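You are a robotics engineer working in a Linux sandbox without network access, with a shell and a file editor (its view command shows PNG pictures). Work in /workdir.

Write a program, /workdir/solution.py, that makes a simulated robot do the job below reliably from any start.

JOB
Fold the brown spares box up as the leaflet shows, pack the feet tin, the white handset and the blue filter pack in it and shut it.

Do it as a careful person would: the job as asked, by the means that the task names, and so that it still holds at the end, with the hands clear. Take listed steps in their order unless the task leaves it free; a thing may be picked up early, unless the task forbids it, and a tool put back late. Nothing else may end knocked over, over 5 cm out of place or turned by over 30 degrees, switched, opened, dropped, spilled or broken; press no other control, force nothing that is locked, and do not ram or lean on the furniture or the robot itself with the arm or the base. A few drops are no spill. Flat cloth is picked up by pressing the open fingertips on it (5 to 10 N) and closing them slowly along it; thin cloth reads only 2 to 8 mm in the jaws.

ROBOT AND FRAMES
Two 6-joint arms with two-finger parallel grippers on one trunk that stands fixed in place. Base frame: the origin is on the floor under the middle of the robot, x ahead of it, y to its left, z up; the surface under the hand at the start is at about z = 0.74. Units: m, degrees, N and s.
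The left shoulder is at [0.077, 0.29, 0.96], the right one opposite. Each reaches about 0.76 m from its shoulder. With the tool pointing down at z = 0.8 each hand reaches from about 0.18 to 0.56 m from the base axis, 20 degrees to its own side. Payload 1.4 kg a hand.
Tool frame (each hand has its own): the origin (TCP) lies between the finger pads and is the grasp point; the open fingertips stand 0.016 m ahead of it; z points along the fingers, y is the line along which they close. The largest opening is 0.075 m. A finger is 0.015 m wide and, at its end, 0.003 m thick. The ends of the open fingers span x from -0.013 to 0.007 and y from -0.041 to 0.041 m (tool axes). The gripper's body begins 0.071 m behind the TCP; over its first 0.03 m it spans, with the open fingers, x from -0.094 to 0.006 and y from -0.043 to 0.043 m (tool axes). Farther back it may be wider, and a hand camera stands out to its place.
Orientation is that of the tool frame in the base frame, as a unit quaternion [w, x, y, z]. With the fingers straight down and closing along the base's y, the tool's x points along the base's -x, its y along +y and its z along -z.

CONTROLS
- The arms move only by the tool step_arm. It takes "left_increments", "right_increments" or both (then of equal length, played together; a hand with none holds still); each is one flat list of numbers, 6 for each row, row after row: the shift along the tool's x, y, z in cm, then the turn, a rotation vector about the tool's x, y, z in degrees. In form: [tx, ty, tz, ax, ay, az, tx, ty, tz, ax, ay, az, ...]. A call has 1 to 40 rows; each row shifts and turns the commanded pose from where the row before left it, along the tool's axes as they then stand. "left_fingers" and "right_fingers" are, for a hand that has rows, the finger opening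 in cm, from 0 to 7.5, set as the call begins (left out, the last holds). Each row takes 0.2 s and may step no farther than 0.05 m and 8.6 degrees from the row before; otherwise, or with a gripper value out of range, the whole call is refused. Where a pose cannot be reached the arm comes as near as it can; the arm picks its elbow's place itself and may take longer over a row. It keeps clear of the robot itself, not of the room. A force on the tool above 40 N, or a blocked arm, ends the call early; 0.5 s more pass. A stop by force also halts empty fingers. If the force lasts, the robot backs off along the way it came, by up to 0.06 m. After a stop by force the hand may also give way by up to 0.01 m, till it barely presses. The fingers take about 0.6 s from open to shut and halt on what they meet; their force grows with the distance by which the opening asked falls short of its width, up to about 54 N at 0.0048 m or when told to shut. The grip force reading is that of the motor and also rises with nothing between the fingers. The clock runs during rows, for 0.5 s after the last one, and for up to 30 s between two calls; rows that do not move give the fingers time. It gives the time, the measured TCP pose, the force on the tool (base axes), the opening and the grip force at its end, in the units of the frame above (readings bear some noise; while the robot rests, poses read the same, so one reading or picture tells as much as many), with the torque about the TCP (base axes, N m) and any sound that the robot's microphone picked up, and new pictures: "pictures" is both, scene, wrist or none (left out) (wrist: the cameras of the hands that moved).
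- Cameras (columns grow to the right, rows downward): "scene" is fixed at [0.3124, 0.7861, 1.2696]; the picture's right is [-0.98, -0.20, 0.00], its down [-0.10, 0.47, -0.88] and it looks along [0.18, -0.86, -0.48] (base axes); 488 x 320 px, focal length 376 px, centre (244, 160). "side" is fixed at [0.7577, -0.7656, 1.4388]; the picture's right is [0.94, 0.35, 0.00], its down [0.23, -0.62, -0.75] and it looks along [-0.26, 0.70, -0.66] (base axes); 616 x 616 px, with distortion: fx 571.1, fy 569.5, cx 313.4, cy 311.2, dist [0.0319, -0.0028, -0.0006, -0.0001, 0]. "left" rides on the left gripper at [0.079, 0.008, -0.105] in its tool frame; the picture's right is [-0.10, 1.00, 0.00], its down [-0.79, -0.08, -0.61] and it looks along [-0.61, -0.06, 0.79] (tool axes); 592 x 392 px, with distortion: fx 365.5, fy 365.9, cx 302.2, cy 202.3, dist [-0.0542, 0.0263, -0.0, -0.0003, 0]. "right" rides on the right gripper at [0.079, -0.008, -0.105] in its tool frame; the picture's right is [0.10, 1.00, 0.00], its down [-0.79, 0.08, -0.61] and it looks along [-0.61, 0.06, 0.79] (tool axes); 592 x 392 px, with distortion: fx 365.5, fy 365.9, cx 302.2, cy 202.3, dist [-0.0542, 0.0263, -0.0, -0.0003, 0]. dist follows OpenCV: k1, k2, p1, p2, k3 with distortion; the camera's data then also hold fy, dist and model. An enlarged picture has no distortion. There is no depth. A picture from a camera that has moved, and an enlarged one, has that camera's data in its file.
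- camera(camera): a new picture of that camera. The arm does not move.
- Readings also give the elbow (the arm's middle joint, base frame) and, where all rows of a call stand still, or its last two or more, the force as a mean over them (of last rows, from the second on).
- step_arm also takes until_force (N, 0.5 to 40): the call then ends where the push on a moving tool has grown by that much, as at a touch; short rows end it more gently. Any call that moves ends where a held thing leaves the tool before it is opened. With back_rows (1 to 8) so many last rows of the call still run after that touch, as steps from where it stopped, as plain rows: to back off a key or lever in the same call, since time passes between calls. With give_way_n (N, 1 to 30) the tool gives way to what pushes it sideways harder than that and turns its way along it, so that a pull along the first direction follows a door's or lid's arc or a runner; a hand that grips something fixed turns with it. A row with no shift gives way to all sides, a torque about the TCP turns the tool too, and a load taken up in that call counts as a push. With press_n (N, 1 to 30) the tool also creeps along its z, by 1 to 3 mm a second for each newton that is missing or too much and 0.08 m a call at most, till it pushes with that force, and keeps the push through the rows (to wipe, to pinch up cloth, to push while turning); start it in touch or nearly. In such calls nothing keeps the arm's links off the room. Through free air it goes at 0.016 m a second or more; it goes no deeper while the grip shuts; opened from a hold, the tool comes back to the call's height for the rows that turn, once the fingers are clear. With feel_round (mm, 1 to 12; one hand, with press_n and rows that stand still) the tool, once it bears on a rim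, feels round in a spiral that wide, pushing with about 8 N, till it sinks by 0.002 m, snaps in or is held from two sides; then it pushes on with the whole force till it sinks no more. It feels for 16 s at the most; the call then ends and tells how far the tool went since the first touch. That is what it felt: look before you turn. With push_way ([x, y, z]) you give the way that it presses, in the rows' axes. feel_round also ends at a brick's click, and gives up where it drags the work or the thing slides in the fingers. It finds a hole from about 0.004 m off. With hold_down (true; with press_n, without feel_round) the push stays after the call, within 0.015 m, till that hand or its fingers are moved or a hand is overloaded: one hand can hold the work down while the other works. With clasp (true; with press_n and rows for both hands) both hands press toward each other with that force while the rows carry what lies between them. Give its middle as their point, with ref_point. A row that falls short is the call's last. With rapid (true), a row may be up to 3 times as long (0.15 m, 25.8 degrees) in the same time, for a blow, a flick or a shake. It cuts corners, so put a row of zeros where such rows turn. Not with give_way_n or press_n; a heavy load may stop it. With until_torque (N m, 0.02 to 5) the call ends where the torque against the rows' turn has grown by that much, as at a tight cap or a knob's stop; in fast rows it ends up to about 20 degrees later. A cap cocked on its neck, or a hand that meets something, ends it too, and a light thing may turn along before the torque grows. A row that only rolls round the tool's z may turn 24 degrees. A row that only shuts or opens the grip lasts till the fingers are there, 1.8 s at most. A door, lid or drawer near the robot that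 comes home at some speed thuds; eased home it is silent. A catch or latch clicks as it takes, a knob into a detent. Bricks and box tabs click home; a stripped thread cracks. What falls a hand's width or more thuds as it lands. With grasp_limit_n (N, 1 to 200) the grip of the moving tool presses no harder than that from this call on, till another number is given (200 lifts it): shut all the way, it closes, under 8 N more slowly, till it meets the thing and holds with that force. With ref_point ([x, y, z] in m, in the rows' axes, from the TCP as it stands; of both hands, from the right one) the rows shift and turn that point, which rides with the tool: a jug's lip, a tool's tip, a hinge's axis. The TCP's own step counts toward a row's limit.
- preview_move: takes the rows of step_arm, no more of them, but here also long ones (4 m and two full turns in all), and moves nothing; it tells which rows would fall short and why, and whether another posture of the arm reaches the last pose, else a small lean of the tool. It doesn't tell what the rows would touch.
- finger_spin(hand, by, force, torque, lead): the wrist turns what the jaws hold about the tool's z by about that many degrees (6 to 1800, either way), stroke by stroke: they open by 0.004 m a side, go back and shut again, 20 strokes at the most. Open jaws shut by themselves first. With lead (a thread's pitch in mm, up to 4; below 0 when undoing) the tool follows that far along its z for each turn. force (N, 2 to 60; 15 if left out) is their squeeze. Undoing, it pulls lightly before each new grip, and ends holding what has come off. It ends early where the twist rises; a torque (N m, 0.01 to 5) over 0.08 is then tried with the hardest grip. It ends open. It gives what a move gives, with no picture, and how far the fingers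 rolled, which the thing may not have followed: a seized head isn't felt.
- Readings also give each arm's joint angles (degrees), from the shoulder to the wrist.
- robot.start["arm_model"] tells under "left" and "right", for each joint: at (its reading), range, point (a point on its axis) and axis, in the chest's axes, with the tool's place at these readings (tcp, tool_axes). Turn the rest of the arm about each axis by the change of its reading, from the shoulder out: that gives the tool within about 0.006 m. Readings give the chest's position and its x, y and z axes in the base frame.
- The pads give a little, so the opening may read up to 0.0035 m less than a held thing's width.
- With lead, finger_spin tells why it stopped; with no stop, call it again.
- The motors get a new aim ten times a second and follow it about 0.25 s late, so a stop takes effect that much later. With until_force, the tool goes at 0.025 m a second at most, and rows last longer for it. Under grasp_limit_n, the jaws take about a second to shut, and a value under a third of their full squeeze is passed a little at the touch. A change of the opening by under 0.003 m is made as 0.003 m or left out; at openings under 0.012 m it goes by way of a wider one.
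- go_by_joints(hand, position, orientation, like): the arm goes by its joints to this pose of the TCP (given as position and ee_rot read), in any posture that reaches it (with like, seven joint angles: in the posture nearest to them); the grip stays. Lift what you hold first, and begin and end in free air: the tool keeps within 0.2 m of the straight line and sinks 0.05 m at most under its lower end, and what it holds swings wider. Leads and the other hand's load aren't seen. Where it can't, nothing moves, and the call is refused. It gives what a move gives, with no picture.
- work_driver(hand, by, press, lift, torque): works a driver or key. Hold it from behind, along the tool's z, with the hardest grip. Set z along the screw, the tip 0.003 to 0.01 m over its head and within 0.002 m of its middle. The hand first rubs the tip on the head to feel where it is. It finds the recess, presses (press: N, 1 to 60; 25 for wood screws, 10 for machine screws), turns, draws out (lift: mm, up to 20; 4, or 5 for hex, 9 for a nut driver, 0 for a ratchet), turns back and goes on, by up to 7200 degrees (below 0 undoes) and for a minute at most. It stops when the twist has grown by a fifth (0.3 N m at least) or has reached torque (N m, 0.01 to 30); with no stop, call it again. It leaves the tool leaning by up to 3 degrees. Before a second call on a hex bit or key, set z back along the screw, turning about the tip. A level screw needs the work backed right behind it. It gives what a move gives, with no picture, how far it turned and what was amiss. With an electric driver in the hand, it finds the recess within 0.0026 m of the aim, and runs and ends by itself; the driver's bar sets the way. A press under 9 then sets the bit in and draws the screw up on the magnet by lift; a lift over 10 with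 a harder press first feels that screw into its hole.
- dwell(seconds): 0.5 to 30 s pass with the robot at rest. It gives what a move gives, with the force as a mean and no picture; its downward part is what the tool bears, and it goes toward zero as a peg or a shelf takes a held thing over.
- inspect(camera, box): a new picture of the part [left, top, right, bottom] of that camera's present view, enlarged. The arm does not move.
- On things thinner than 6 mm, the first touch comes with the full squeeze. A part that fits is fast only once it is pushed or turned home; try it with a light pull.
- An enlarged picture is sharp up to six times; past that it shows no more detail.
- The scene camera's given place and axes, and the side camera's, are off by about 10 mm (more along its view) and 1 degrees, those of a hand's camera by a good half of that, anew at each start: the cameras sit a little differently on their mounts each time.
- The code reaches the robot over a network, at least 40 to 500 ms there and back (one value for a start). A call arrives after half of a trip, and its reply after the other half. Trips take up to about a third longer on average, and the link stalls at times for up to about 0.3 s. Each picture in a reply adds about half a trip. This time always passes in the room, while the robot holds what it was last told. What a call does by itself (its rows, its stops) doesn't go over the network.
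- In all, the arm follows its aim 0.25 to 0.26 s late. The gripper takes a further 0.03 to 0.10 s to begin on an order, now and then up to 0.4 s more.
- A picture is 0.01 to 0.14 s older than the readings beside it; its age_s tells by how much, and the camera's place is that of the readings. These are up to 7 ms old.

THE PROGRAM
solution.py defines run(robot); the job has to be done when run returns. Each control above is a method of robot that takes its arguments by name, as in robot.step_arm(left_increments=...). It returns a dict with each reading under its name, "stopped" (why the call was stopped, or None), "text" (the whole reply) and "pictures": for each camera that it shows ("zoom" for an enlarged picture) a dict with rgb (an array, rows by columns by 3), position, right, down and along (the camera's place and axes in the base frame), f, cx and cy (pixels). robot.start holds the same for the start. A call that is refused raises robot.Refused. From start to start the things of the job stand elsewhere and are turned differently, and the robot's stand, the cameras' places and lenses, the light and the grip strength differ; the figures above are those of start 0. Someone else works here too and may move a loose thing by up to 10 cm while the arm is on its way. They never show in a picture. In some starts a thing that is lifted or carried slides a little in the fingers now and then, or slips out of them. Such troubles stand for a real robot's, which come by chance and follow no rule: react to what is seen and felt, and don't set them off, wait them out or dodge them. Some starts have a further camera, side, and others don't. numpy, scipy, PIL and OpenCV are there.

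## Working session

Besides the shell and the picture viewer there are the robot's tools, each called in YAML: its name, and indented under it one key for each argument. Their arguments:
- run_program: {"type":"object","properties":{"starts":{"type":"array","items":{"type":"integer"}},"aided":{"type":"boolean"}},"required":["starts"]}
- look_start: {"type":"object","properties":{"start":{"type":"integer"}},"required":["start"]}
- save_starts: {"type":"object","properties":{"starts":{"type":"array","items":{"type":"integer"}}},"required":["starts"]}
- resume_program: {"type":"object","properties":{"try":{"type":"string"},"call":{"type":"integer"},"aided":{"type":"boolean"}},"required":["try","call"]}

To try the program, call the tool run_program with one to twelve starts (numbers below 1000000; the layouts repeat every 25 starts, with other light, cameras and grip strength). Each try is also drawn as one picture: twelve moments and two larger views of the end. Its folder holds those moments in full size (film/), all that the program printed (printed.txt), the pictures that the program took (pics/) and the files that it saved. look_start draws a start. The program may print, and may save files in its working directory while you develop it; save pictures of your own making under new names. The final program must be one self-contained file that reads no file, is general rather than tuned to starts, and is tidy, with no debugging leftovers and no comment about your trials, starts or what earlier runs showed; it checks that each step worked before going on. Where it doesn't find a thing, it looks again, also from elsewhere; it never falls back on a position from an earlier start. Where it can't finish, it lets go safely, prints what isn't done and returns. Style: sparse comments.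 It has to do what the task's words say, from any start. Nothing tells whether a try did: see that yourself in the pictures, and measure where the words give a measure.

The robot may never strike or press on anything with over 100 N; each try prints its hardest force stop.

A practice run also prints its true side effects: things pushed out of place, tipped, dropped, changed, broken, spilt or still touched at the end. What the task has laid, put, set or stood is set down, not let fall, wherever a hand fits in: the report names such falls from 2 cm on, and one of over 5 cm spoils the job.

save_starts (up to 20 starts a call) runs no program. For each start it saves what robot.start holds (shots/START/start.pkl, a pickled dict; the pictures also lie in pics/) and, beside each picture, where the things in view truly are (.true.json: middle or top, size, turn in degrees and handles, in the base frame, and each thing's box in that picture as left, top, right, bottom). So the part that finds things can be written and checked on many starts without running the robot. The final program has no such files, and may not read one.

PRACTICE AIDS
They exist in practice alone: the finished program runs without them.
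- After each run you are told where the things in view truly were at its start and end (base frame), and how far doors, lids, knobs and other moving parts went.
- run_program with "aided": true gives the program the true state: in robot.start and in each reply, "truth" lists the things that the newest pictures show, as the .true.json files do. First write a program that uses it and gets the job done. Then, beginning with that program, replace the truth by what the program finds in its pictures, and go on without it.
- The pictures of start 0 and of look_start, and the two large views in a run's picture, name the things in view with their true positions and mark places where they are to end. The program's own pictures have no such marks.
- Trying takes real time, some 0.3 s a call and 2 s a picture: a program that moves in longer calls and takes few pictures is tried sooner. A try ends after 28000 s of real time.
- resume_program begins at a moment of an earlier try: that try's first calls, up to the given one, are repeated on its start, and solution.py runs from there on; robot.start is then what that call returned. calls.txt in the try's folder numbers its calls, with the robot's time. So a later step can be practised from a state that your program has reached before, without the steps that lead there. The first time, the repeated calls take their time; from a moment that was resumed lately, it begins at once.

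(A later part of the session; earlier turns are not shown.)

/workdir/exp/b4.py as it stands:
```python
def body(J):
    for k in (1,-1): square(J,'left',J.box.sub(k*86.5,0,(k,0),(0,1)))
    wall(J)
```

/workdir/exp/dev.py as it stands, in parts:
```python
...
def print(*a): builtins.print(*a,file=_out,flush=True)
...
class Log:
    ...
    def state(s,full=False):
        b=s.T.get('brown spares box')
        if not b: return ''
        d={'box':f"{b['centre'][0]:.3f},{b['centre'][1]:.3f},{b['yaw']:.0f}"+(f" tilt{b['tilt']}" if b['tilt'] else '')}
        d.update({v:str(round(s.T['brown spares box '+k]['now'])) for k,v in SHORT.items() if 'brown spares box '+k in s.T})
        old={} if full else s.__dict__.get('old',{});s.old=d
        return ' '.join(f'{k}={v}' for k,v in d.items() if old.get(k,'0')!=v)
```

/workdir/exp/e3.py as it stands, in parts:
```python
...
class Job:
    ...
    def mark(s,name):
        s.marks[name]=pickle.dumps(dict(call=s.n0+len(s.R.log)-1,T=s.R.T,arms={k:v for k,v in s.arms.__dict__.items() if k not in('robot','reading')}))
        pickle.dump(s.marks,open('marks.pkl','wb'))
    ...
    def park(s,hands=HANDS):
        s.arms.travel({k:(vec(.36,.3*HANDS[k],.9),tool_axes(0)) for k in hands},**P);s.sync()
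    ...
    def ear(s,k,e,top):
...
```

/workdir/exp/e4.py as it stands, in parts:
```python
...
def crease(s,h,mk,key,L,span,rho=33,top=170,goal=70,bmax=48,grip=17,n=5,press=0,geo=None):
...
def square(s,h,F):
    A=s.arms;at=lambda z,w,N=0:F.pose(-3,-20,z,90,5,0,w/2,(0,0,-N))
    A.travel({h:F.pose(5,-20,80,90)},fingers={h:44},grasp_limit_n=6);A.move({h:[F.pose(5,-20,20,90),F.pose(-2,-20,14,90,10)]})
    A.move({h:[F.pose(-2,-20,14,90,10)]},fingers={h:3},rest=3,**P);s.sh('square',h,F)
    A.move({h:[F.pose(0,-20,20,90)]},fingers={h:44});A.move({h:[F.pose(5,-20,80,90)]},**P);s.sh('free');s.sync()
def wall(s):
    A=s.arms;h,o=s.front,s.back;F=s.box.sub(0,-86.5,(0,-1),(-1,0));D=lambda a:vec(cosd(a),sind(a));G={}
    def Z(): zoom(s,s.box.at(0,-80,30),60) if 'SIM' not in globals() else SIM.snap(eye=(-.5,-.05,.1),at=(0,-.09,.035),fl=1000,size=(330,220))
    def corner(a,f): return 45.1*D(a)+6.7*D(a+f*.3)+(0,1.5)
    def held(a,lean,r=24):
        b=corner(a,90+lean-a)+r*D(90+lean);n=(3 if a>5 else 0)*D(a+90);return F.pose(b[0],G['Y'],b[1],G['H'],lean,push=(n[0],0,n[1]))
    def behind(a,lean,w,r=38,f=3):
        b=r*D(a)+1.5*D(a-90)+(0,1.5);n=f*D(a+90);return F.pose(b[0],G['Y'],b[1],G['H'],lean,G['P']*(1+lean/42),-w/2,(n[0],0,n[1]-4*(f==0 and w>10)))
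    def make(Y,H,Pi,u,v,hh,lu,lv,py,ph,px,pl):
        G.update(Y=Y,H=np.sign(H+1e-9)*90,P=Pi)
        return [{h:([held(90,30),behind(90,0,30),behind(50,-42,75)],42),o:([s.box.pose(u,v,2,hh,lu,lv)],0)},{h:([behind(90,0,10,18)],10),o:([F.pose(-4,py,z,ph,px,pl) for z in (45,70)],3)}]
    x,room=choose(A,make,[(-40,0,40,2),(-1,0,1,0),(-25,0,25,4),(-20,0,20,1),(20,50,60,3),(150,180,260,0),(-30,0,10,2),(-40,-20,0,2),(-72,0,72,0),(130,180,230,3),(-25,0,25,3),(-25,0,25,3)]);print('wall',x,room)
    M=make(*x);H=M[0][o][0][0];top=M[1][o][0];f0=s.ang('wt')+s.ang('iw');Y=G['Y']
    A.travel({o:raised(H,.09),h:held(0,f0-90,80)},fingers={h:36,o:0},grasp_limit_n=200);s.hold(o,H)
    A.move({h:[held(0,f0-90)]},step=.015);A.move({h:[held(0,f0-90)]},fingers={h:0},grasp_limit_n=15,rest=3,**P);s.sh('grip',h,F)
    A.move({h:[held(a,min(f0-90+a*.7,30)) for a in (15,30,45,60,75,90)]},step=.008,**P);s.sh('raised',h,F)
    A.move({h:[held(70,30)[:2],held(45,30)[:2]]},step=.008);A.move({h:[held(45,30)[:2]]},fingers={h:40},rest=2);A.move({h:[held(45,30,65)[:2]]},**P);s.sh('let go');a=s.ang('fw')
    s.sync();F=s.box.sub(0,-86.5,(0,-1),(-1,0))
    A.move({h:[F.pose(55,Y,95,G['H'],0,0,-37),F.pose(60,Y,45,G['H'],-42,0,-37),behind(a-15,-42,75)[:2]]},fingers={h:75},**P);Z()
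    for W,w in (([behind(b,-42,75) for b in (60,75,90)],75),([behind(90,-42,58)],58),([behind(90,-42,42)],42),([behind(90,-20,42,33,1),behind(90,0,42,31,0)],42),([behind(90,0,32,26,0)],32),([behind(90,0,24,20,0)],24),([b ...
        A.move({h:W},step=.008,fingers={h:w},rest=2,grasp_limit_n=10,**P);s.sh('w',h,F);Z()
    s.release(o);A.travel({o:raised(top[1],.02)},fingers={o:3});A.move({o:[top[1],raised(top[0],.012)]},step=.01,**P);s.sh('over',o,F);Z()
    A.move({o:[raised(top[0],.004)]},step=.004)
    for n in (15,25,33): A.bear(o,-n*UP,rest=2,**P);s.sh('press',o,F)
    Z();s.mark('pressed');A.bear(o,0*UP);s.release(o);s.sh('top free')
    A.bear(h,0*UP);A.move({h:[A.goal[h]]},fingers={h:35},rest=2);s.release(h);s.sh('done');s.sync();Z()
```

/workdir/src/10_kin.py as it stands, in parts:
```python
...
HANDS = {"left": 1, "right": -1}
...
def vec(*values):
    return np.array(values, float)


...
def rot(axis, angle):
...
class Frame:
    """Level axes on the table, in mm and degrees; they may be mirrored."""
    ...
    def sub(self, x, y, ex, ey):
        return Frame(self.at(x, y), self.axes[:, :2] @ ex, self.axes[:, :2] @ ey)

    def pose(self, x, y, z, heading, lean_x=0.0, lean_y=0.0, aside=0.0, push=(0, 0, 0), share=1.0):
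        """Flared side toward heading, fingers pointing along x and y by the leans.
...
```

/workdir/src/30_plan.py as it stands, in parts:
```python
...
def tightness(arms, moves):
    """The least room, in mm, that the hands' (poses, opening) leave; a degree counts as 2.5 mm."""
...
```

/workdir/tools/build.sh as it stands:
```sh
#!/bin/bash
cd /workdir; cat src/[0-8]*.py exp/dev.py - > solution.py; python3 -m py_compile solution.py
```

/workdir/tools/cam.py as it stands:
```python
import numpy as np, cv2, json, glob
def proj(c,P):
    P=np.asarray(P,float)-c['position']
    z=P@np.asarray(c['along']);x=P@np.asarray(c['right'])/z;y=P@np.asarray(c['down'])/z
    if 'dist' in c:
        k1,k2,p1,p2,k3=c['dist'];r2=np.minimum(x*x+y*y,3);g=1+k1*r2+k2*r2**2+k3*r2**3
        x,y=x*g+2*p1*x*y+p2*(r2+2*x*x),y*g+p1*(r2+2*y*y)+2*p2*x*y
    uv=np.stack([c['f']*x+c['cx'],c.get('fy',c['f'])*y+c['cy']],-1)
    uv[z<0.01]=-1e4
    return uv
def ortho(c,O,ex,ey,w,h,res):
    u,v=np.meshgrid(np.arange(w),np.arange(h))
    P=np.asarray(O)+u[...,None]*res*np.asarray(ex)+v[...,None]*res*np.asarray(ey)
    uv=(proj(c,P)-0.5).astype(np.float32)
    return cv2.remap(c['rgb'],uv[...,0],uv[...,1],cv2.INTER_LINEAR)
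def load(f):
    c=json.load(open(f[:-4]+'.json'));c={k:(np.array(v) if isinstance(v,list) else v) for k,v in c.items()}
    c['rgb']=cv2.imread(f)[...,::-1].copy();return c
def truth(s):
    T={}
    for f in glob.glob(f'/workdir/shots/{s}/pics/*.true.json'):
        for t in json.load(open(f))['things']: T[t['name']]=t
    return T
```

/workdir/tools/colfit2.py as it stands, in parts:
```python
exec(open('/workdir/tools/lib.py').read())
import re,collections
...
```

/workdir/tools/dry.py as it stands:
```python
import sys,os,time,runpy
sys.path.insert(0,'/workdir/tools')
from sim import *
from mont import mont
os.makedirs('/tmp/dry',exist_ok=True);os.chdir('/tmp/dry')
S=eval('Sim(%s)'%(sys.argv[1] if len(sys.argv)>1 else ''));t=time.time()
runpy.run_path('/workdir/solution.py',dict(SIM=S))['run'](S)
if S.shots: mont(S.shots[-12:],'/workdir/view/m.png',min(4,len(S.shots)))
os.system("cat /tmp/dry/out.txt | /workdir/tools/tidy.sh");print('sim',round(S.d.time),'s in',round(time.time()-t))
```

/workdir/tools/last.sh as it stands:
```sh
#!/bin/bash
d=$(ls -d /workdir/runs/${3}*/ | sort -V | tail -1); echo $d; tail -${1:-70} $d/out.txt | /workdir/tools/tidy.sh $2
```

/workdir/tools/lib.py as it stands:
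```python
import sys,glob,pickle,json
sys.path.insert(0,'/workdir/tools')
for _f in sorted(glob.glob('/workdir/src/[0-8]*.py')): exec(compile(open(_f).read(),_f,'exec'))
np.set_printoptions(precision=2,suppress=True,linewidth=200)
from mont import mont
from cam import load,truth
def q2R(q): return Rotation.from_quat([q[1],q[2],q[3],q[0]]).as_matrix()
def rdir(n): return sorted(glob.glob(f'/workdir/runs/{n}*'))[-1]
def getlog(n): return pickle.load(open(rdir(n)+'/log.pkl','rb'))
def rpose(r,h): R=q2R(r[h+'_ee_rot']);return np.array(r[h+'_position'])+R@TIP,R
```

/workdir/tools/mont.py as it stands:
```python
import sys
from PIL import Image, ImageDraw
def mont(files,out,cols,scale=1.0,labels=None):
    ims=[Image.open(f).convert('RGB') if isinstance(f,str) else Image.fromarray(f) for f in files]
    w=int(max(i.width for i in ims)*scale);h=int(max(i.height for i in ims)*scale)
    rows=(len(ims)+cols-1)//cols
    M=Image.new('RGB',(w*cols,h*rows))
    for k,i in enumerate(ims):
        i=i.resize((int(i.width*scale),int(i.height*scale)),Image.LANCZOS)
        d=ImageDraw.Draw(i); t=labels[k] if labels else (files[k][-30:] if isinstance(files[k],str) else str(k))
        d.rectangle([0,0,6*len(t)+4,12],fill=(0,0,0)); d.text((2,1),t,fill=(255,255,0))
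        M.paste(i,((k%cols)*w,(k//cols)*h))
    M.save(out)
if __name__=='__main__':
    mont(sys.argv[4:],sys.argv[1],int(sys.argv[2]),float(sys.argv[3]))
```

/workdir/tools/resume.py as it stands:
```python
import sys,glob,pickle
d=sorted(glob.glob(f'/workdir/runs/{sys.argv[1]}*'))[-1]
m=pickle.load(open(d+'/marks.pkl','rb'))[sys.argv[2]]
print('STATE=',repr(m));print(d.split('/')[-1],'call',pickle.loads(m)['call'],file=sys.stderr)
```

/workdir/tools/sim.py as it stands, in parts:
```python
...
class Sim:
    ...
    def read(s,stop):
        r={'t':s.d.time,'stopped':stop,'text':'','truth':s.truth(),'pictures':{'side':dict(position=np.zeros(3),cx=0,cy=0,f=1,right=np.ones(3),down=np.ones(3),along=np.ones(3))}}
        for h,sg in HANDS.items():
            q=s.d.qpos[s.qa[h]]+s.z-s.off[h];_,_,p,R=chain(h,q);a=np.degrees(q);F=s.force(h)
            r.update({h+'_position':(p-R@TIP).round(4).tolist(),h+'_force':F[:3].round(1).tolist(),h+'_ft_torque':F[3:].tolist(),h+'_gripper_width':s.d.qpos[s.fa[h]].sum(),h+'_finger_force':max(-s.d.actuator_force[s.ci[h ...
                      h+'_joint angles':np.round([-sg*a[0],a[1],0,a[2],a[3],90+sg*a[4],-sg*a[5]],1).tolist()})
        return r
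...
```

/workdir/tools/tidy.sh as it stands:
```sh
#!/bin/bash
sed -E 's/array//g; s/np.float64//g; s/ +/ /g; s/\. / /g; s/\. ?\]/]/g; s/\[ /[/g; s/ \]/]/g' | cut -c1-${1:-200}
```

```bash
cd /workdir && cat > /tmp/a.py <<'EOF'
exec(open('/workdir/tools/lib.py').read())
class A: cal={h:np.zeros(19) for h in HANDS}
from scipy.optimize import differential_evolution as de
for bx,by,yaw in((.375,.03,180),(.375,-.02,180),(.375,.08,180),(.35,.03,180)):
    Rb=rot(2,np.radians(yaw));B=Frame(vec(bx,by,.74),Rb[:,0],Rb[:,1]);F=B.sub(0,-86.5,(0,-1),(-1,0))
    for H in(90,-90):
        mk=lambda Y,Pi,py,ph,px,pl:{'left':([F.pose(1.5,Y,19,H,0,Pi,-5)],10),'right':([F.pose(-4,py,z,ph,px,pl) for z in (45,70)],3)}
        r=de(lambda x:-tightness(A,mk(*x)),[(-45,45),(-30,30),(-76,76),(120,240),(-30,30),(-30,30)],maxiter=25,popsize=10,seed=1,polish=False)
        print(bx,by,H,r.x.round(),round(-r.fun))
EOF
python3 /tmp/a.py
```

```text
0.375 0.03 90 [ 44. -15. -61. 136.  30.  18.] 34
0.375 0.03 -90 [-45.  30.  49. 132.  -8.  14.] -32
0.375 -0.02 90 [ 45. -10. -59. 140.  26.  21.] 33
0.375 -0.02 -90 [-45.  30.  52. 159.  18.  -7.] -16
0.375 0.08 90 [ 44. -18. -37. 134.  27.  28.] 31
0.375 0.08 -90 [-45.  30.  43. 184.  20.  -6.] -54
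0.35 0.03 90 [ 44. -19. -61. 138.  29.  12.] 30
0.35 0.03 -90 [-45.  28.  25. 153.   4.  -2.] -20
```

```bash
cd /workdir && python3 - <<'EOF'
s=open('exp/e4.py').read()
s=s.replace("[(-40,0,40,2),(-1,0,1,0),(-25,0,25,4),","[(18,20,22,2),(.5,.7,1,0),(-12,-10,0,4),").replace("(-72,0,72,0),(130,180,230,3),(-25,0,25,3),(-25,0,25,3)]","(-76,-65,-50,0),(120,136,170,1),(10,28,32,1),(0,22,30,1)]")
s=s.replace("return F.pose(b[0],G['Y'],b[1],G['H'],lean,push","return F.pose(b[0],-15,b[1],G['H'],lean,push").replace("held(90,30)","held(90,20),held(45,20,65)").replace(".7,30)",".7,20)").replace("held(70,30)","held(70,20)").replace("held(45,30","held(45,20")
open('exp/e4.py','w').write(s)
EOF
cat exp/e3.py exp/e4.py exp/b4.py | tools/build.sh; timeout 550 python3 tools/dry.py "box=(.375,.03,178),mu=(.5,.5,1),pre={'side':138,'ear':155,'top':42,'inner wall':117,'wing':165,'flap':168}" | tail -20
```

```text
20 free box=0.376,0.030,178 sL=78
wall [20 0.5 -12 10.4 33.5 183.3 10 -36.2 -66.4 138.2 14.2 23.7] 21.663468800973412
32 grip [55.4 -15.1 28.6] w2 [0.5 0.5 1.7] sL=79 beL=91
34 raised [-1.1 -14.9 77] w2 [7.8 -2.8 0.2] feR=87 feL=87 fw=79 wt=8 iw=25 fl=93
40 let go fw=39 wt=15 iw=56
44 w [-21.1 19.3 60] w75 [4.7 0.2 -1.3] fw=80
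46 w [-19.2 19.9 59.4] w58 [3.1 0.2 1.6] feR=91 feL=89 fw=88
48 w [-14.3 20 55.7] w42 [3 0.2 2] box=0.376,0.029,178 feR=94 feL=91 fw=90 wt=16 iw=57
50 w [-18.3 21.3 31.6] w42 [3.1 -5.1 3.4] sR=83 sL=83 feR=89 feL=89 beL=88 fw=88 wt=31 iw=92
52 w [-13.5 21.5 27.1] w32 [-1.2 0.1 4.9] sR=84 sL=84 wt=33 iw=104
54 w [-10 21.6 24] w24 [-1.3 0.8 7] sR=85 sL=85 fw=89 wt=38 iw=112
56 w [-6.9 21.8 22.7] w16 [-2.3 4.7 4.9] sR=86 sL=86 feR=90 feL=90 fw=90 wt=40 iw=122
58 w [-3.4 21.8 21.4] w8 [-2.5 5.2 0.6] sR=87 fw=91 wt=47 iw=131
64 over [-2.7 -67.8 58.2] w3 [0.2 0.3 1.7] box=0.377,0.030,178 sR=88 sL=88 wt=48
68 press [-1.8 -67.4 52.7] w3 [0.7 0.1 11.5] wt=51 iw=128
70 press [-2.4 -67.6 51.4] w3 [0.3 0.9 21.5] box=0.376,0.030,178 fw=90 wt=63 iw=117
72 press [-3.1 -68.1 48.9] w2 [2.2 1.1 28.9] box=0.377,0.030,178 sR=89 sL=89 wt=85 iw=96
76 top free box=0.376,0.030,178 sR=88 sL=88 wt=72 iw=109
82 done fw=89 wt=70 iw=110
sim 72 s in 9
```

```bash
cd /workdir && cat > exp/b2.py <<'EOF'
def body(J):
    J.park()
    for k,n in ((1,'wR'),(-1,'wL')):
        crease(J,'right',lambda:J.box.sub(k*82.1,225,(k,0),(0,1)),n,36.6,(-30,0,30,3),top=175,goal=89,bmax=42)
    crease(J,'right',lambda:J.box.sub(0,294.6,(0,1),(-1,0)),'fl',36.8,(-15,0,15,3),top=175,goal=90,bmax=42)
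    J.park();J.mark('wings')
    for k,n in ((1,'sR'),(-1,'sL')):
        crease(J,'left',lambda:J.box.sub(k*86.5,0,(k,0),(0,1)),n,45,(-50,0,50,3),top=145,goal=74,bmax=44)
    J.park();J.mark('sides')
    for e in (1,-1):
        for k in (1,-1): J.ear(k,e,150)
    J.park();J.mark('ears');print('EARS',J.R.state(1))
    for k in (1,-1): square(J,'left',J.box.sub(k*86.5,0,(k,0),(0,1)))
    J.mark('square');wall(J);J.park();J.mark('wall');print(J.R.state(1))
EOF
(python3 tools/resume.py 031 iw; cat exp/e3.py exp/e4.py exp/b2.py) | tools/build.sh
```

```text
031_start0 call 80
```

```bash
cd /workdir; tail -4 runs/031_start0/calls.txt; echo; head -2 runs/031_start0/calls.txt; grep -c "STATE=" solution.py; ls runs | tail -3
```

```text
79 77.2 s preview_move
80 78.7 s step_arm
81 79.0 s camera
82 79.4 s inspect

1 0.2 s preview_move
2 3.1 s step_arm
1
029_start0
030_start0
031_start0
```

resume_program:
  try: "031_start0"
  call: 80
  aided: true

```text
start 0: the program ran to its end; ended at 669 s after 605 calls; force stops 4, the hardest at 47 N; side effects: sb box inner is still touched; picture: runs/032_start0/film.png
truly, at the start (base frame, m): brown spares box middle [0.451, -0.047, 0.742], turned -158.0 degrees; feet tin middle [0.399, 0.304, 0.752], turned -49.0 degrees; brown spares box inside top [0.451, -0.048, 0.744], turned -158.0 degrees; white handset middle [0.643, 0.059, 0.748], turned 117.0 degrees; blue filter pack middle [0.663, -0.431, 0.75], turned -158.0 degrees; brown spares box right back ear middle [0.39, -0.188, 0.742], turned to -0.0 degrees (shut 90.0, open 0.0); brown spares box inner wall middle [0.391, 0.102, 0.742], turned to -0.0 degrees (shut 90.0, open 0.0); brown spares box right side middle [0.349, -0.088, 0.742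], turned to 0.1 degrees (shut 90.0, open 0.0); brown spares box wall top middle [0.4, 0.079, 0.742], turned to -0.0 degrees (shut 90.0, open 0.0); brown spares box right front ear middle [0.308, 0.016, 0.742], turned to 0.0 degrees (shut 90.0, open 0.0); brown spares box front wall middle [0.41, 0.055, 0.742], turned to -0.0 degrees (shut 90.0, open 0.0); brown spares box right lid wing middle [0.44, -0.285, 0.742], turned to 0.0 degrees (shut 90.0, open 0.0); brown spares box back wall middle [0.492, -0.148, 0.742], turned to 0.0 degrees (shut 90.0, open 0.0); brown spares box left front ear middle [0.51, 0.098, 0.743], turned to -0.0 degrees (shut 90.0, open 0.0); brown spares box lid middle [0.531, -0.245, 0.742], turned to -0.0 degrees (shut 90.0, open 0.0); brown spares box left back ear middle [0.592, -0.107, 0.743], turned to -0.0 degrees (shut 90.0, open 0.0)
truly, at the end (base frame, m): brown spares box middle [0.409, -0.018, 0.742], turned -172.0 degrees; feet tin middle [0.399, 0.304, 0.752], turned -49.0 degrees; brown spares box inside top [0.409, -0.019, 0.743], turned -172.0 degrees; white handset middle [0.643, 0.059, 0.748], turned 117.0 degrees; blue filter pack middle [0.663, -0.431, 0.75], turned -158.0 degrees; brown spares box inner wall middle [0.391, 0.117, 0.768], turned to 57.5 degrees (shut 90.0, open 0.0); brown spares box wall top middle [0.391, 0.116, 0.744], turned to 36.0 degrees (shut 90.0, open 0.0); brown spares box right front ear middle [0.303, 0.081, 0.763], turned to 1.2 degrees (shut 90.0, open 0.0); brown spares box front wall middle [0.394, 0.091, 0.742], turned to 0.5 degrees (shut 90.0, open 0.0); brown spares box left front ear middle [0.485, 0.105, 0.763], turned to 1.4 degrees (shut 90.0, open 0.0); brown spares box right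 side middle [0.317, -0.03, 0.763], turned to 74.6 degrees (shut 90.0, open 0.0); brown spares box left side middle [0.5, -0.006, 0.763], turned to 75.1 degrees (shut 90.0, open 0.0); brown spares box right back ear middle [0.352, -0.115, 0.77], turned to 77.8 degrees (shut 90.0, open 0.0); brown spares box left back ear middle [0.494, -0.107, 0.768], turned to 49.9 degrees (shut 90.0, open 0.0); brown spares box back wall middle [0.423, -0.126, 0.744], turned to 6.7 degrees (shut 90.0, open 0.0); brown spares box right lid wing middle [0.355, -0.241, 0.771], turned to 89.3 degrees (shut 90.0, open 0.0)
truly, parts that move: brown spares box right back ear turns from 90 (shut) to 0 (open) degrees: -0 at the start, -6.7 to 147.6 on the way, 77.8 at the end; brown spares box inner wall turns from 90 (shut) to 0 (open) degrees: -0 at the start, -0.1 to 117.4 on the way, 57.5 at the end; brown spares box right side turns from 90 (shut) to 0 (open) degrees: 0.1 at the start, 0.1 to 137.7 on the way, 74.6 at the end; brown spares box wall top turns from 90 (shut) to 0 (open) degrees: -0 at the start, -0 to 70.7 on the way, 36 at the end; brown spares box right front ear turns from 90 (shut) to 0 (open) degrees: 0 at the start, -10.3 to 2.3 on the way, 1.2 at the end; brown spares box front wall turns from 90 (shut) to 0 (open) degrees: -0 at the start, -0.1 to 2.6 on the way, 0.5 at the end; brown spares box right lid wing turns from 90 (shut) to 0 (open) degrees: 0 at the start, 0 to 160.6 on the way, 89.3 at the end; brown spares box back wall turns from 90 (shut) to 0 (open) degrees: 0 at the start, -2.5 to 25.8 on the way, 6.7 at the end
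```

```bash
cd /workdir && tools/last.sh 400 170 | grep -E "STOP|sound|heard"; tools/last.sh 400 170 | sed -n '/EARS/,$p'
```

```text
STOP stopped in row 3 (right hand): the arm was blocked (hand on something outside); the commanded pose is now the measured one
STOP stopped in row 3 (right hand): the force on the tool passed its limit at 46 N (the readings are from after the stop); the commanded pose is now the measured one
STOP stopped in row 2 (right hand): the force on the tool passed its limit at 47 N (the readings are from after the stop); the commanded pose is now the measured one
STOP stopped in row 2 (right hand): the force on the tool passed its limit at 43 N (the readings are from after the stop); the commanded pose is now the measured one
STOP stopped in row 2 (right hand): the force on the tool passed its limit at 45 N (the readings are from after the stop); the commanded pose is now the measured one
STOP stopped in row 4 (left hand): the held thing left the tool; the commanded pose is now the measured one
EARS box=0.379,0.027,-172 sR=75 sL=75 feR=1 feL=1 beR=78 beL=77 wt=17 iw=58 wR=89 wL=38 fl=93
524 square [-7.2 -18.1 14.1] w4 [1.7 -0.7 1] box=0.388,0.026,-172 tilt1 sR=92
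528 free box=0.388,0.026,-172 sR=75
STOP stopped in row 4 (left hand): the held thing left the tool; the commanded pose is now the measured one
534 square [-5.1 -21.7 20.6] w3 [1.3 -0.2 3.7] box=0.383,0.023,-172 tilt4 sL=93 fw=1 bw=-2
538 free box=0.382,0.023,-172 sL=75 bw=-1
wall [19.1 0.5 -10.2 -12.7 50.3 178.9 8 -30.9 -69.4 136.6 18.9 29.2] 16.666638596411797
550 grip [60.5 -14.3 25.8] w3 [1.1 0.9 0.6] box=0.398,0.028,-172 sL=92 beL=78 fw=0 wt=18 bw=0
552 raised [27.4 -22.8 86.5] w3 [11 -2.9 1] box=0.396,0.020,-170 tilt16 sL=90 beL=79 fw=2 wt=29 iw=73 bw=16
558 let go box=0.396,0.023,-170 tilt9 sL=91 beL=78 fw=1 wt=19 iw=60 bw=9
564 w [-14.9 19.1 56.5] w75 [7.2 -0.8 0.4] box=0.397,0.021,-170 tilt16 sL=89 beL=79 fw=2 bw=16
568 w [-13.1 19.3 54.9] w58 [4.5 0.6 0] box=0.397,0.020,-170 tilt18 sL=87 wt=21 bw=18
572 w [-10.3 19.3 51.5] w44 [3.4 -0.8 -0.2] sL=86 beL=78 wt=23
576 w [-9.7 41 66.8] w56 [13.1 1.2 15.4] box=0.411,0.017,-177 tilt26 sL=66 feL=3 beL=77 fw=3 wt=50 bw=26
580 w [4.9 35.5 36.4] w65 [5 2.6 4.5] box=0.406,0.019,-174 tilt12 sL=72 feL=2 beL=44 fw=2 wt=66 bw=12
584 w [9.2 33.7 20.2] w65 [4.2 2.7 4] box=0.405,0.020,-174 tilt6 sL=79 beL=28 wt=71 bw=8
588 w [9.7 33 17.2] w65 [1.7 3.1 3.5] box=0.405,0.019,-173 tilt5 sL=80 beL=27 wt=70
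592 w [10 32.7 17.8] w65 [3 3.2 0.5] wt=66
600 over [1.9 -83.7 58.2] w4 [-0.4 0.4 1.8] box=0.409,-0.018,-173 sL=75 feL=1 beL=50 fw=0 wt=36 iw=58 bw=7 lid=-2

 return self.send({h: c + c[-1:] * rest for h, c in commands.items()}, **options)
 ~~~~~~~~~^^^^^^^^^^^^^^^^^^^^^^^^^^^^^^^^^^^^^^^^^^^^^^^^^^^^^^^^^^^^^^^^
 File "solution.py", line 255, in send
 raise Failed(check)
<run_path>.Failed: right hand would fall short: row 1, 2 (row 1: the arm would meet the robot's body; short by 0.024 m and 4.0 degrees; no clear posture reaches the last 
```

```bash
cd /workdir && ls -la . src exp tools && wc -l src/* exp/* tools/*
```

```text
.:
total 104
drwxr-xr-x 11 agent agent  4096 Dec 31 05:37 .
drwxr-xr-x 22 root  root   4096 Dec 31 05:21 ..
drwxr-xr-x  2 agent agent  4096 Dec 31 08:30 __pycache__
drwxr-xr-x  2 agent agent  4096 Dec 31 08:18 exp
drwxr-xr-x  2 agent agent  4096 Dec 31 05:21 pics
drwxr-xr-x 33 agent agent  4096 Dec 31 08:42 runs
drwxr-xr-x 27 agent agent  4096 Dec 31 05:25 shots
-rw-r--r--  1 agent agent 51624 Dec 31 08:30 solution.py
drwxr-xr-x  2 agent agent  4096 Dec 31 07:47 src
drwxr-xr-x  3 agent agent  4096 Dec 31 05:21 start0
drwxr-xr-x  2 agent agent  4096 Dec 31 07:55 tools
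drwxr-xr-x  2 agent agent  4096 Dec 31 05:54 view

exp:
total 104
drwxr-xr-x  2 agent agent  4096 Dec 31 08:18 .
drwxr-xr-x 11 agent agent  4096 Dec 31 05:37 ..
-rw-r--r--  1 agent agent   660 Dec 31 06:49 b1.py
-rw-r--r--  1 agent agent   742 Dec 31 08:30 b2.py
-rw-r--r--  1 agent agent   377 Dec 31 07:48 b3.py
-rw-r--r--  1 agent agent    95 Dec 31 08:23 b4.py
-rw-r--r--  1 agent agent   622 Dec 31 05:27 base0.py
-rw-r--r--  1 agent agent  1609 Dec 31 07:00 dev.py
-rw-r--r--  1 agent agent  1044 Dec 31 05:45 e1.py
-rw-r--r--  1 agent agent  2300 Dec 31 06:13 e2.py
-rw-r--r--  1 agent agent  8108 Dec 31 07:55 e3.py
-rw-r--r--  1 agent agent  8071 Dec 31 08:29 e4.py
-rw-r--r--  1 agent agent  2670 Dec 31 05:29 kin.py
-rw-r--r--  1 agent agent 44864 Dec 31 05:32 pnp0.pkl

src:
total 28
drwxr-xr-x  2 agent agent 4096 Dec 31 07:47 .
drwxr-xr-x 11 agent agent 4096 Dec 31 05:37 ..
-rw-r--r--  1 agent agent 6555 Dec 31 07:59 10_kin.py
-rw-r--r--  1 agent agent 6845 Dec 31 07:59 20_motion.py
-rw-r--r--  1 agent agent 3996 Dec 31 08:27 30_plan.py

tools:
total 76
drwxr-xr-x  2 agent agent  4096 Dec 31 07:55 .
drwxr-xr-x 11 agent agent  4096 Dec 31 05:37 ..
-rwxr-xr-x  1 agent agent   105 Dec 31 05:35 build.sh
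-rw-r--r--  1 agent agent  1058 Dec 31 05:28 cam.py
-rw-r--r--  1 agent agent  2292 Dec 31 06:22 colfit.py
-rw-r--r--  1 agent agent  2457 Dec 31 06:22 colfit2.py
-rw-r--r--  1 agent agent   484 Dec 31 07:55 dry.py
-rwxr-xr-x  1 agent agent   128 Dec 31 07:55 last.sh
-rw-r--r--  1 agent agent   553 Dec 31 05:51 lib.py
-rw-r--r--  1 agent agent   809 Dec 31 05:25 mont.py
-rw-r--r--  1 agent agent  3660 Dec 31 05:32 pnp0.py
-rw-r--r--  1 agent agent  3001 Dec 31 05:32 pnp1.py
-rw-r--r--  1 agent agent  2089 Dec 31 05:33 pnp2.py
-rw-r--r--  1 agent agent   229 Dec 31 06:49 resume.py
-rw-r--r--  1 agent agent 12780 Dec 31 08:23 sim.py
-rwxr-xr-x  1 agent agent   126 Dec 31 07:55 tidy.sh
   185 src/10_kin.py
   137 src/20_motion.py
    76 src/30_plan.py
    15 exp/b1.py
    14 exp/b2.py
     7 exp/b3.py
     3 exp/b4.py
    13 exp/base0.py
    28 exp/dev.py
    20 exp/e1.py
    44 exp/e2.py
   123 exp/e3.py
    99 exp/e4.py
    47 exp/kin.py
   372 exp/pnp0.pkl
     2 tools/build.sh
    23 tools/cam.py
    34 tools/colfit.py
    45 tools/colfit2.py
     9 tools/dry.py
     2 tools/last.sh
    10 tools/lib.py
    15 tools/mont.py
    45 tools/pnp0.py
    40 tools/pnp1.py
    25 tools/pnp2.py
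     4 tools/resume.py
   148 tools/sim.py
     2 tools/tidy.sh
  1587 total
```

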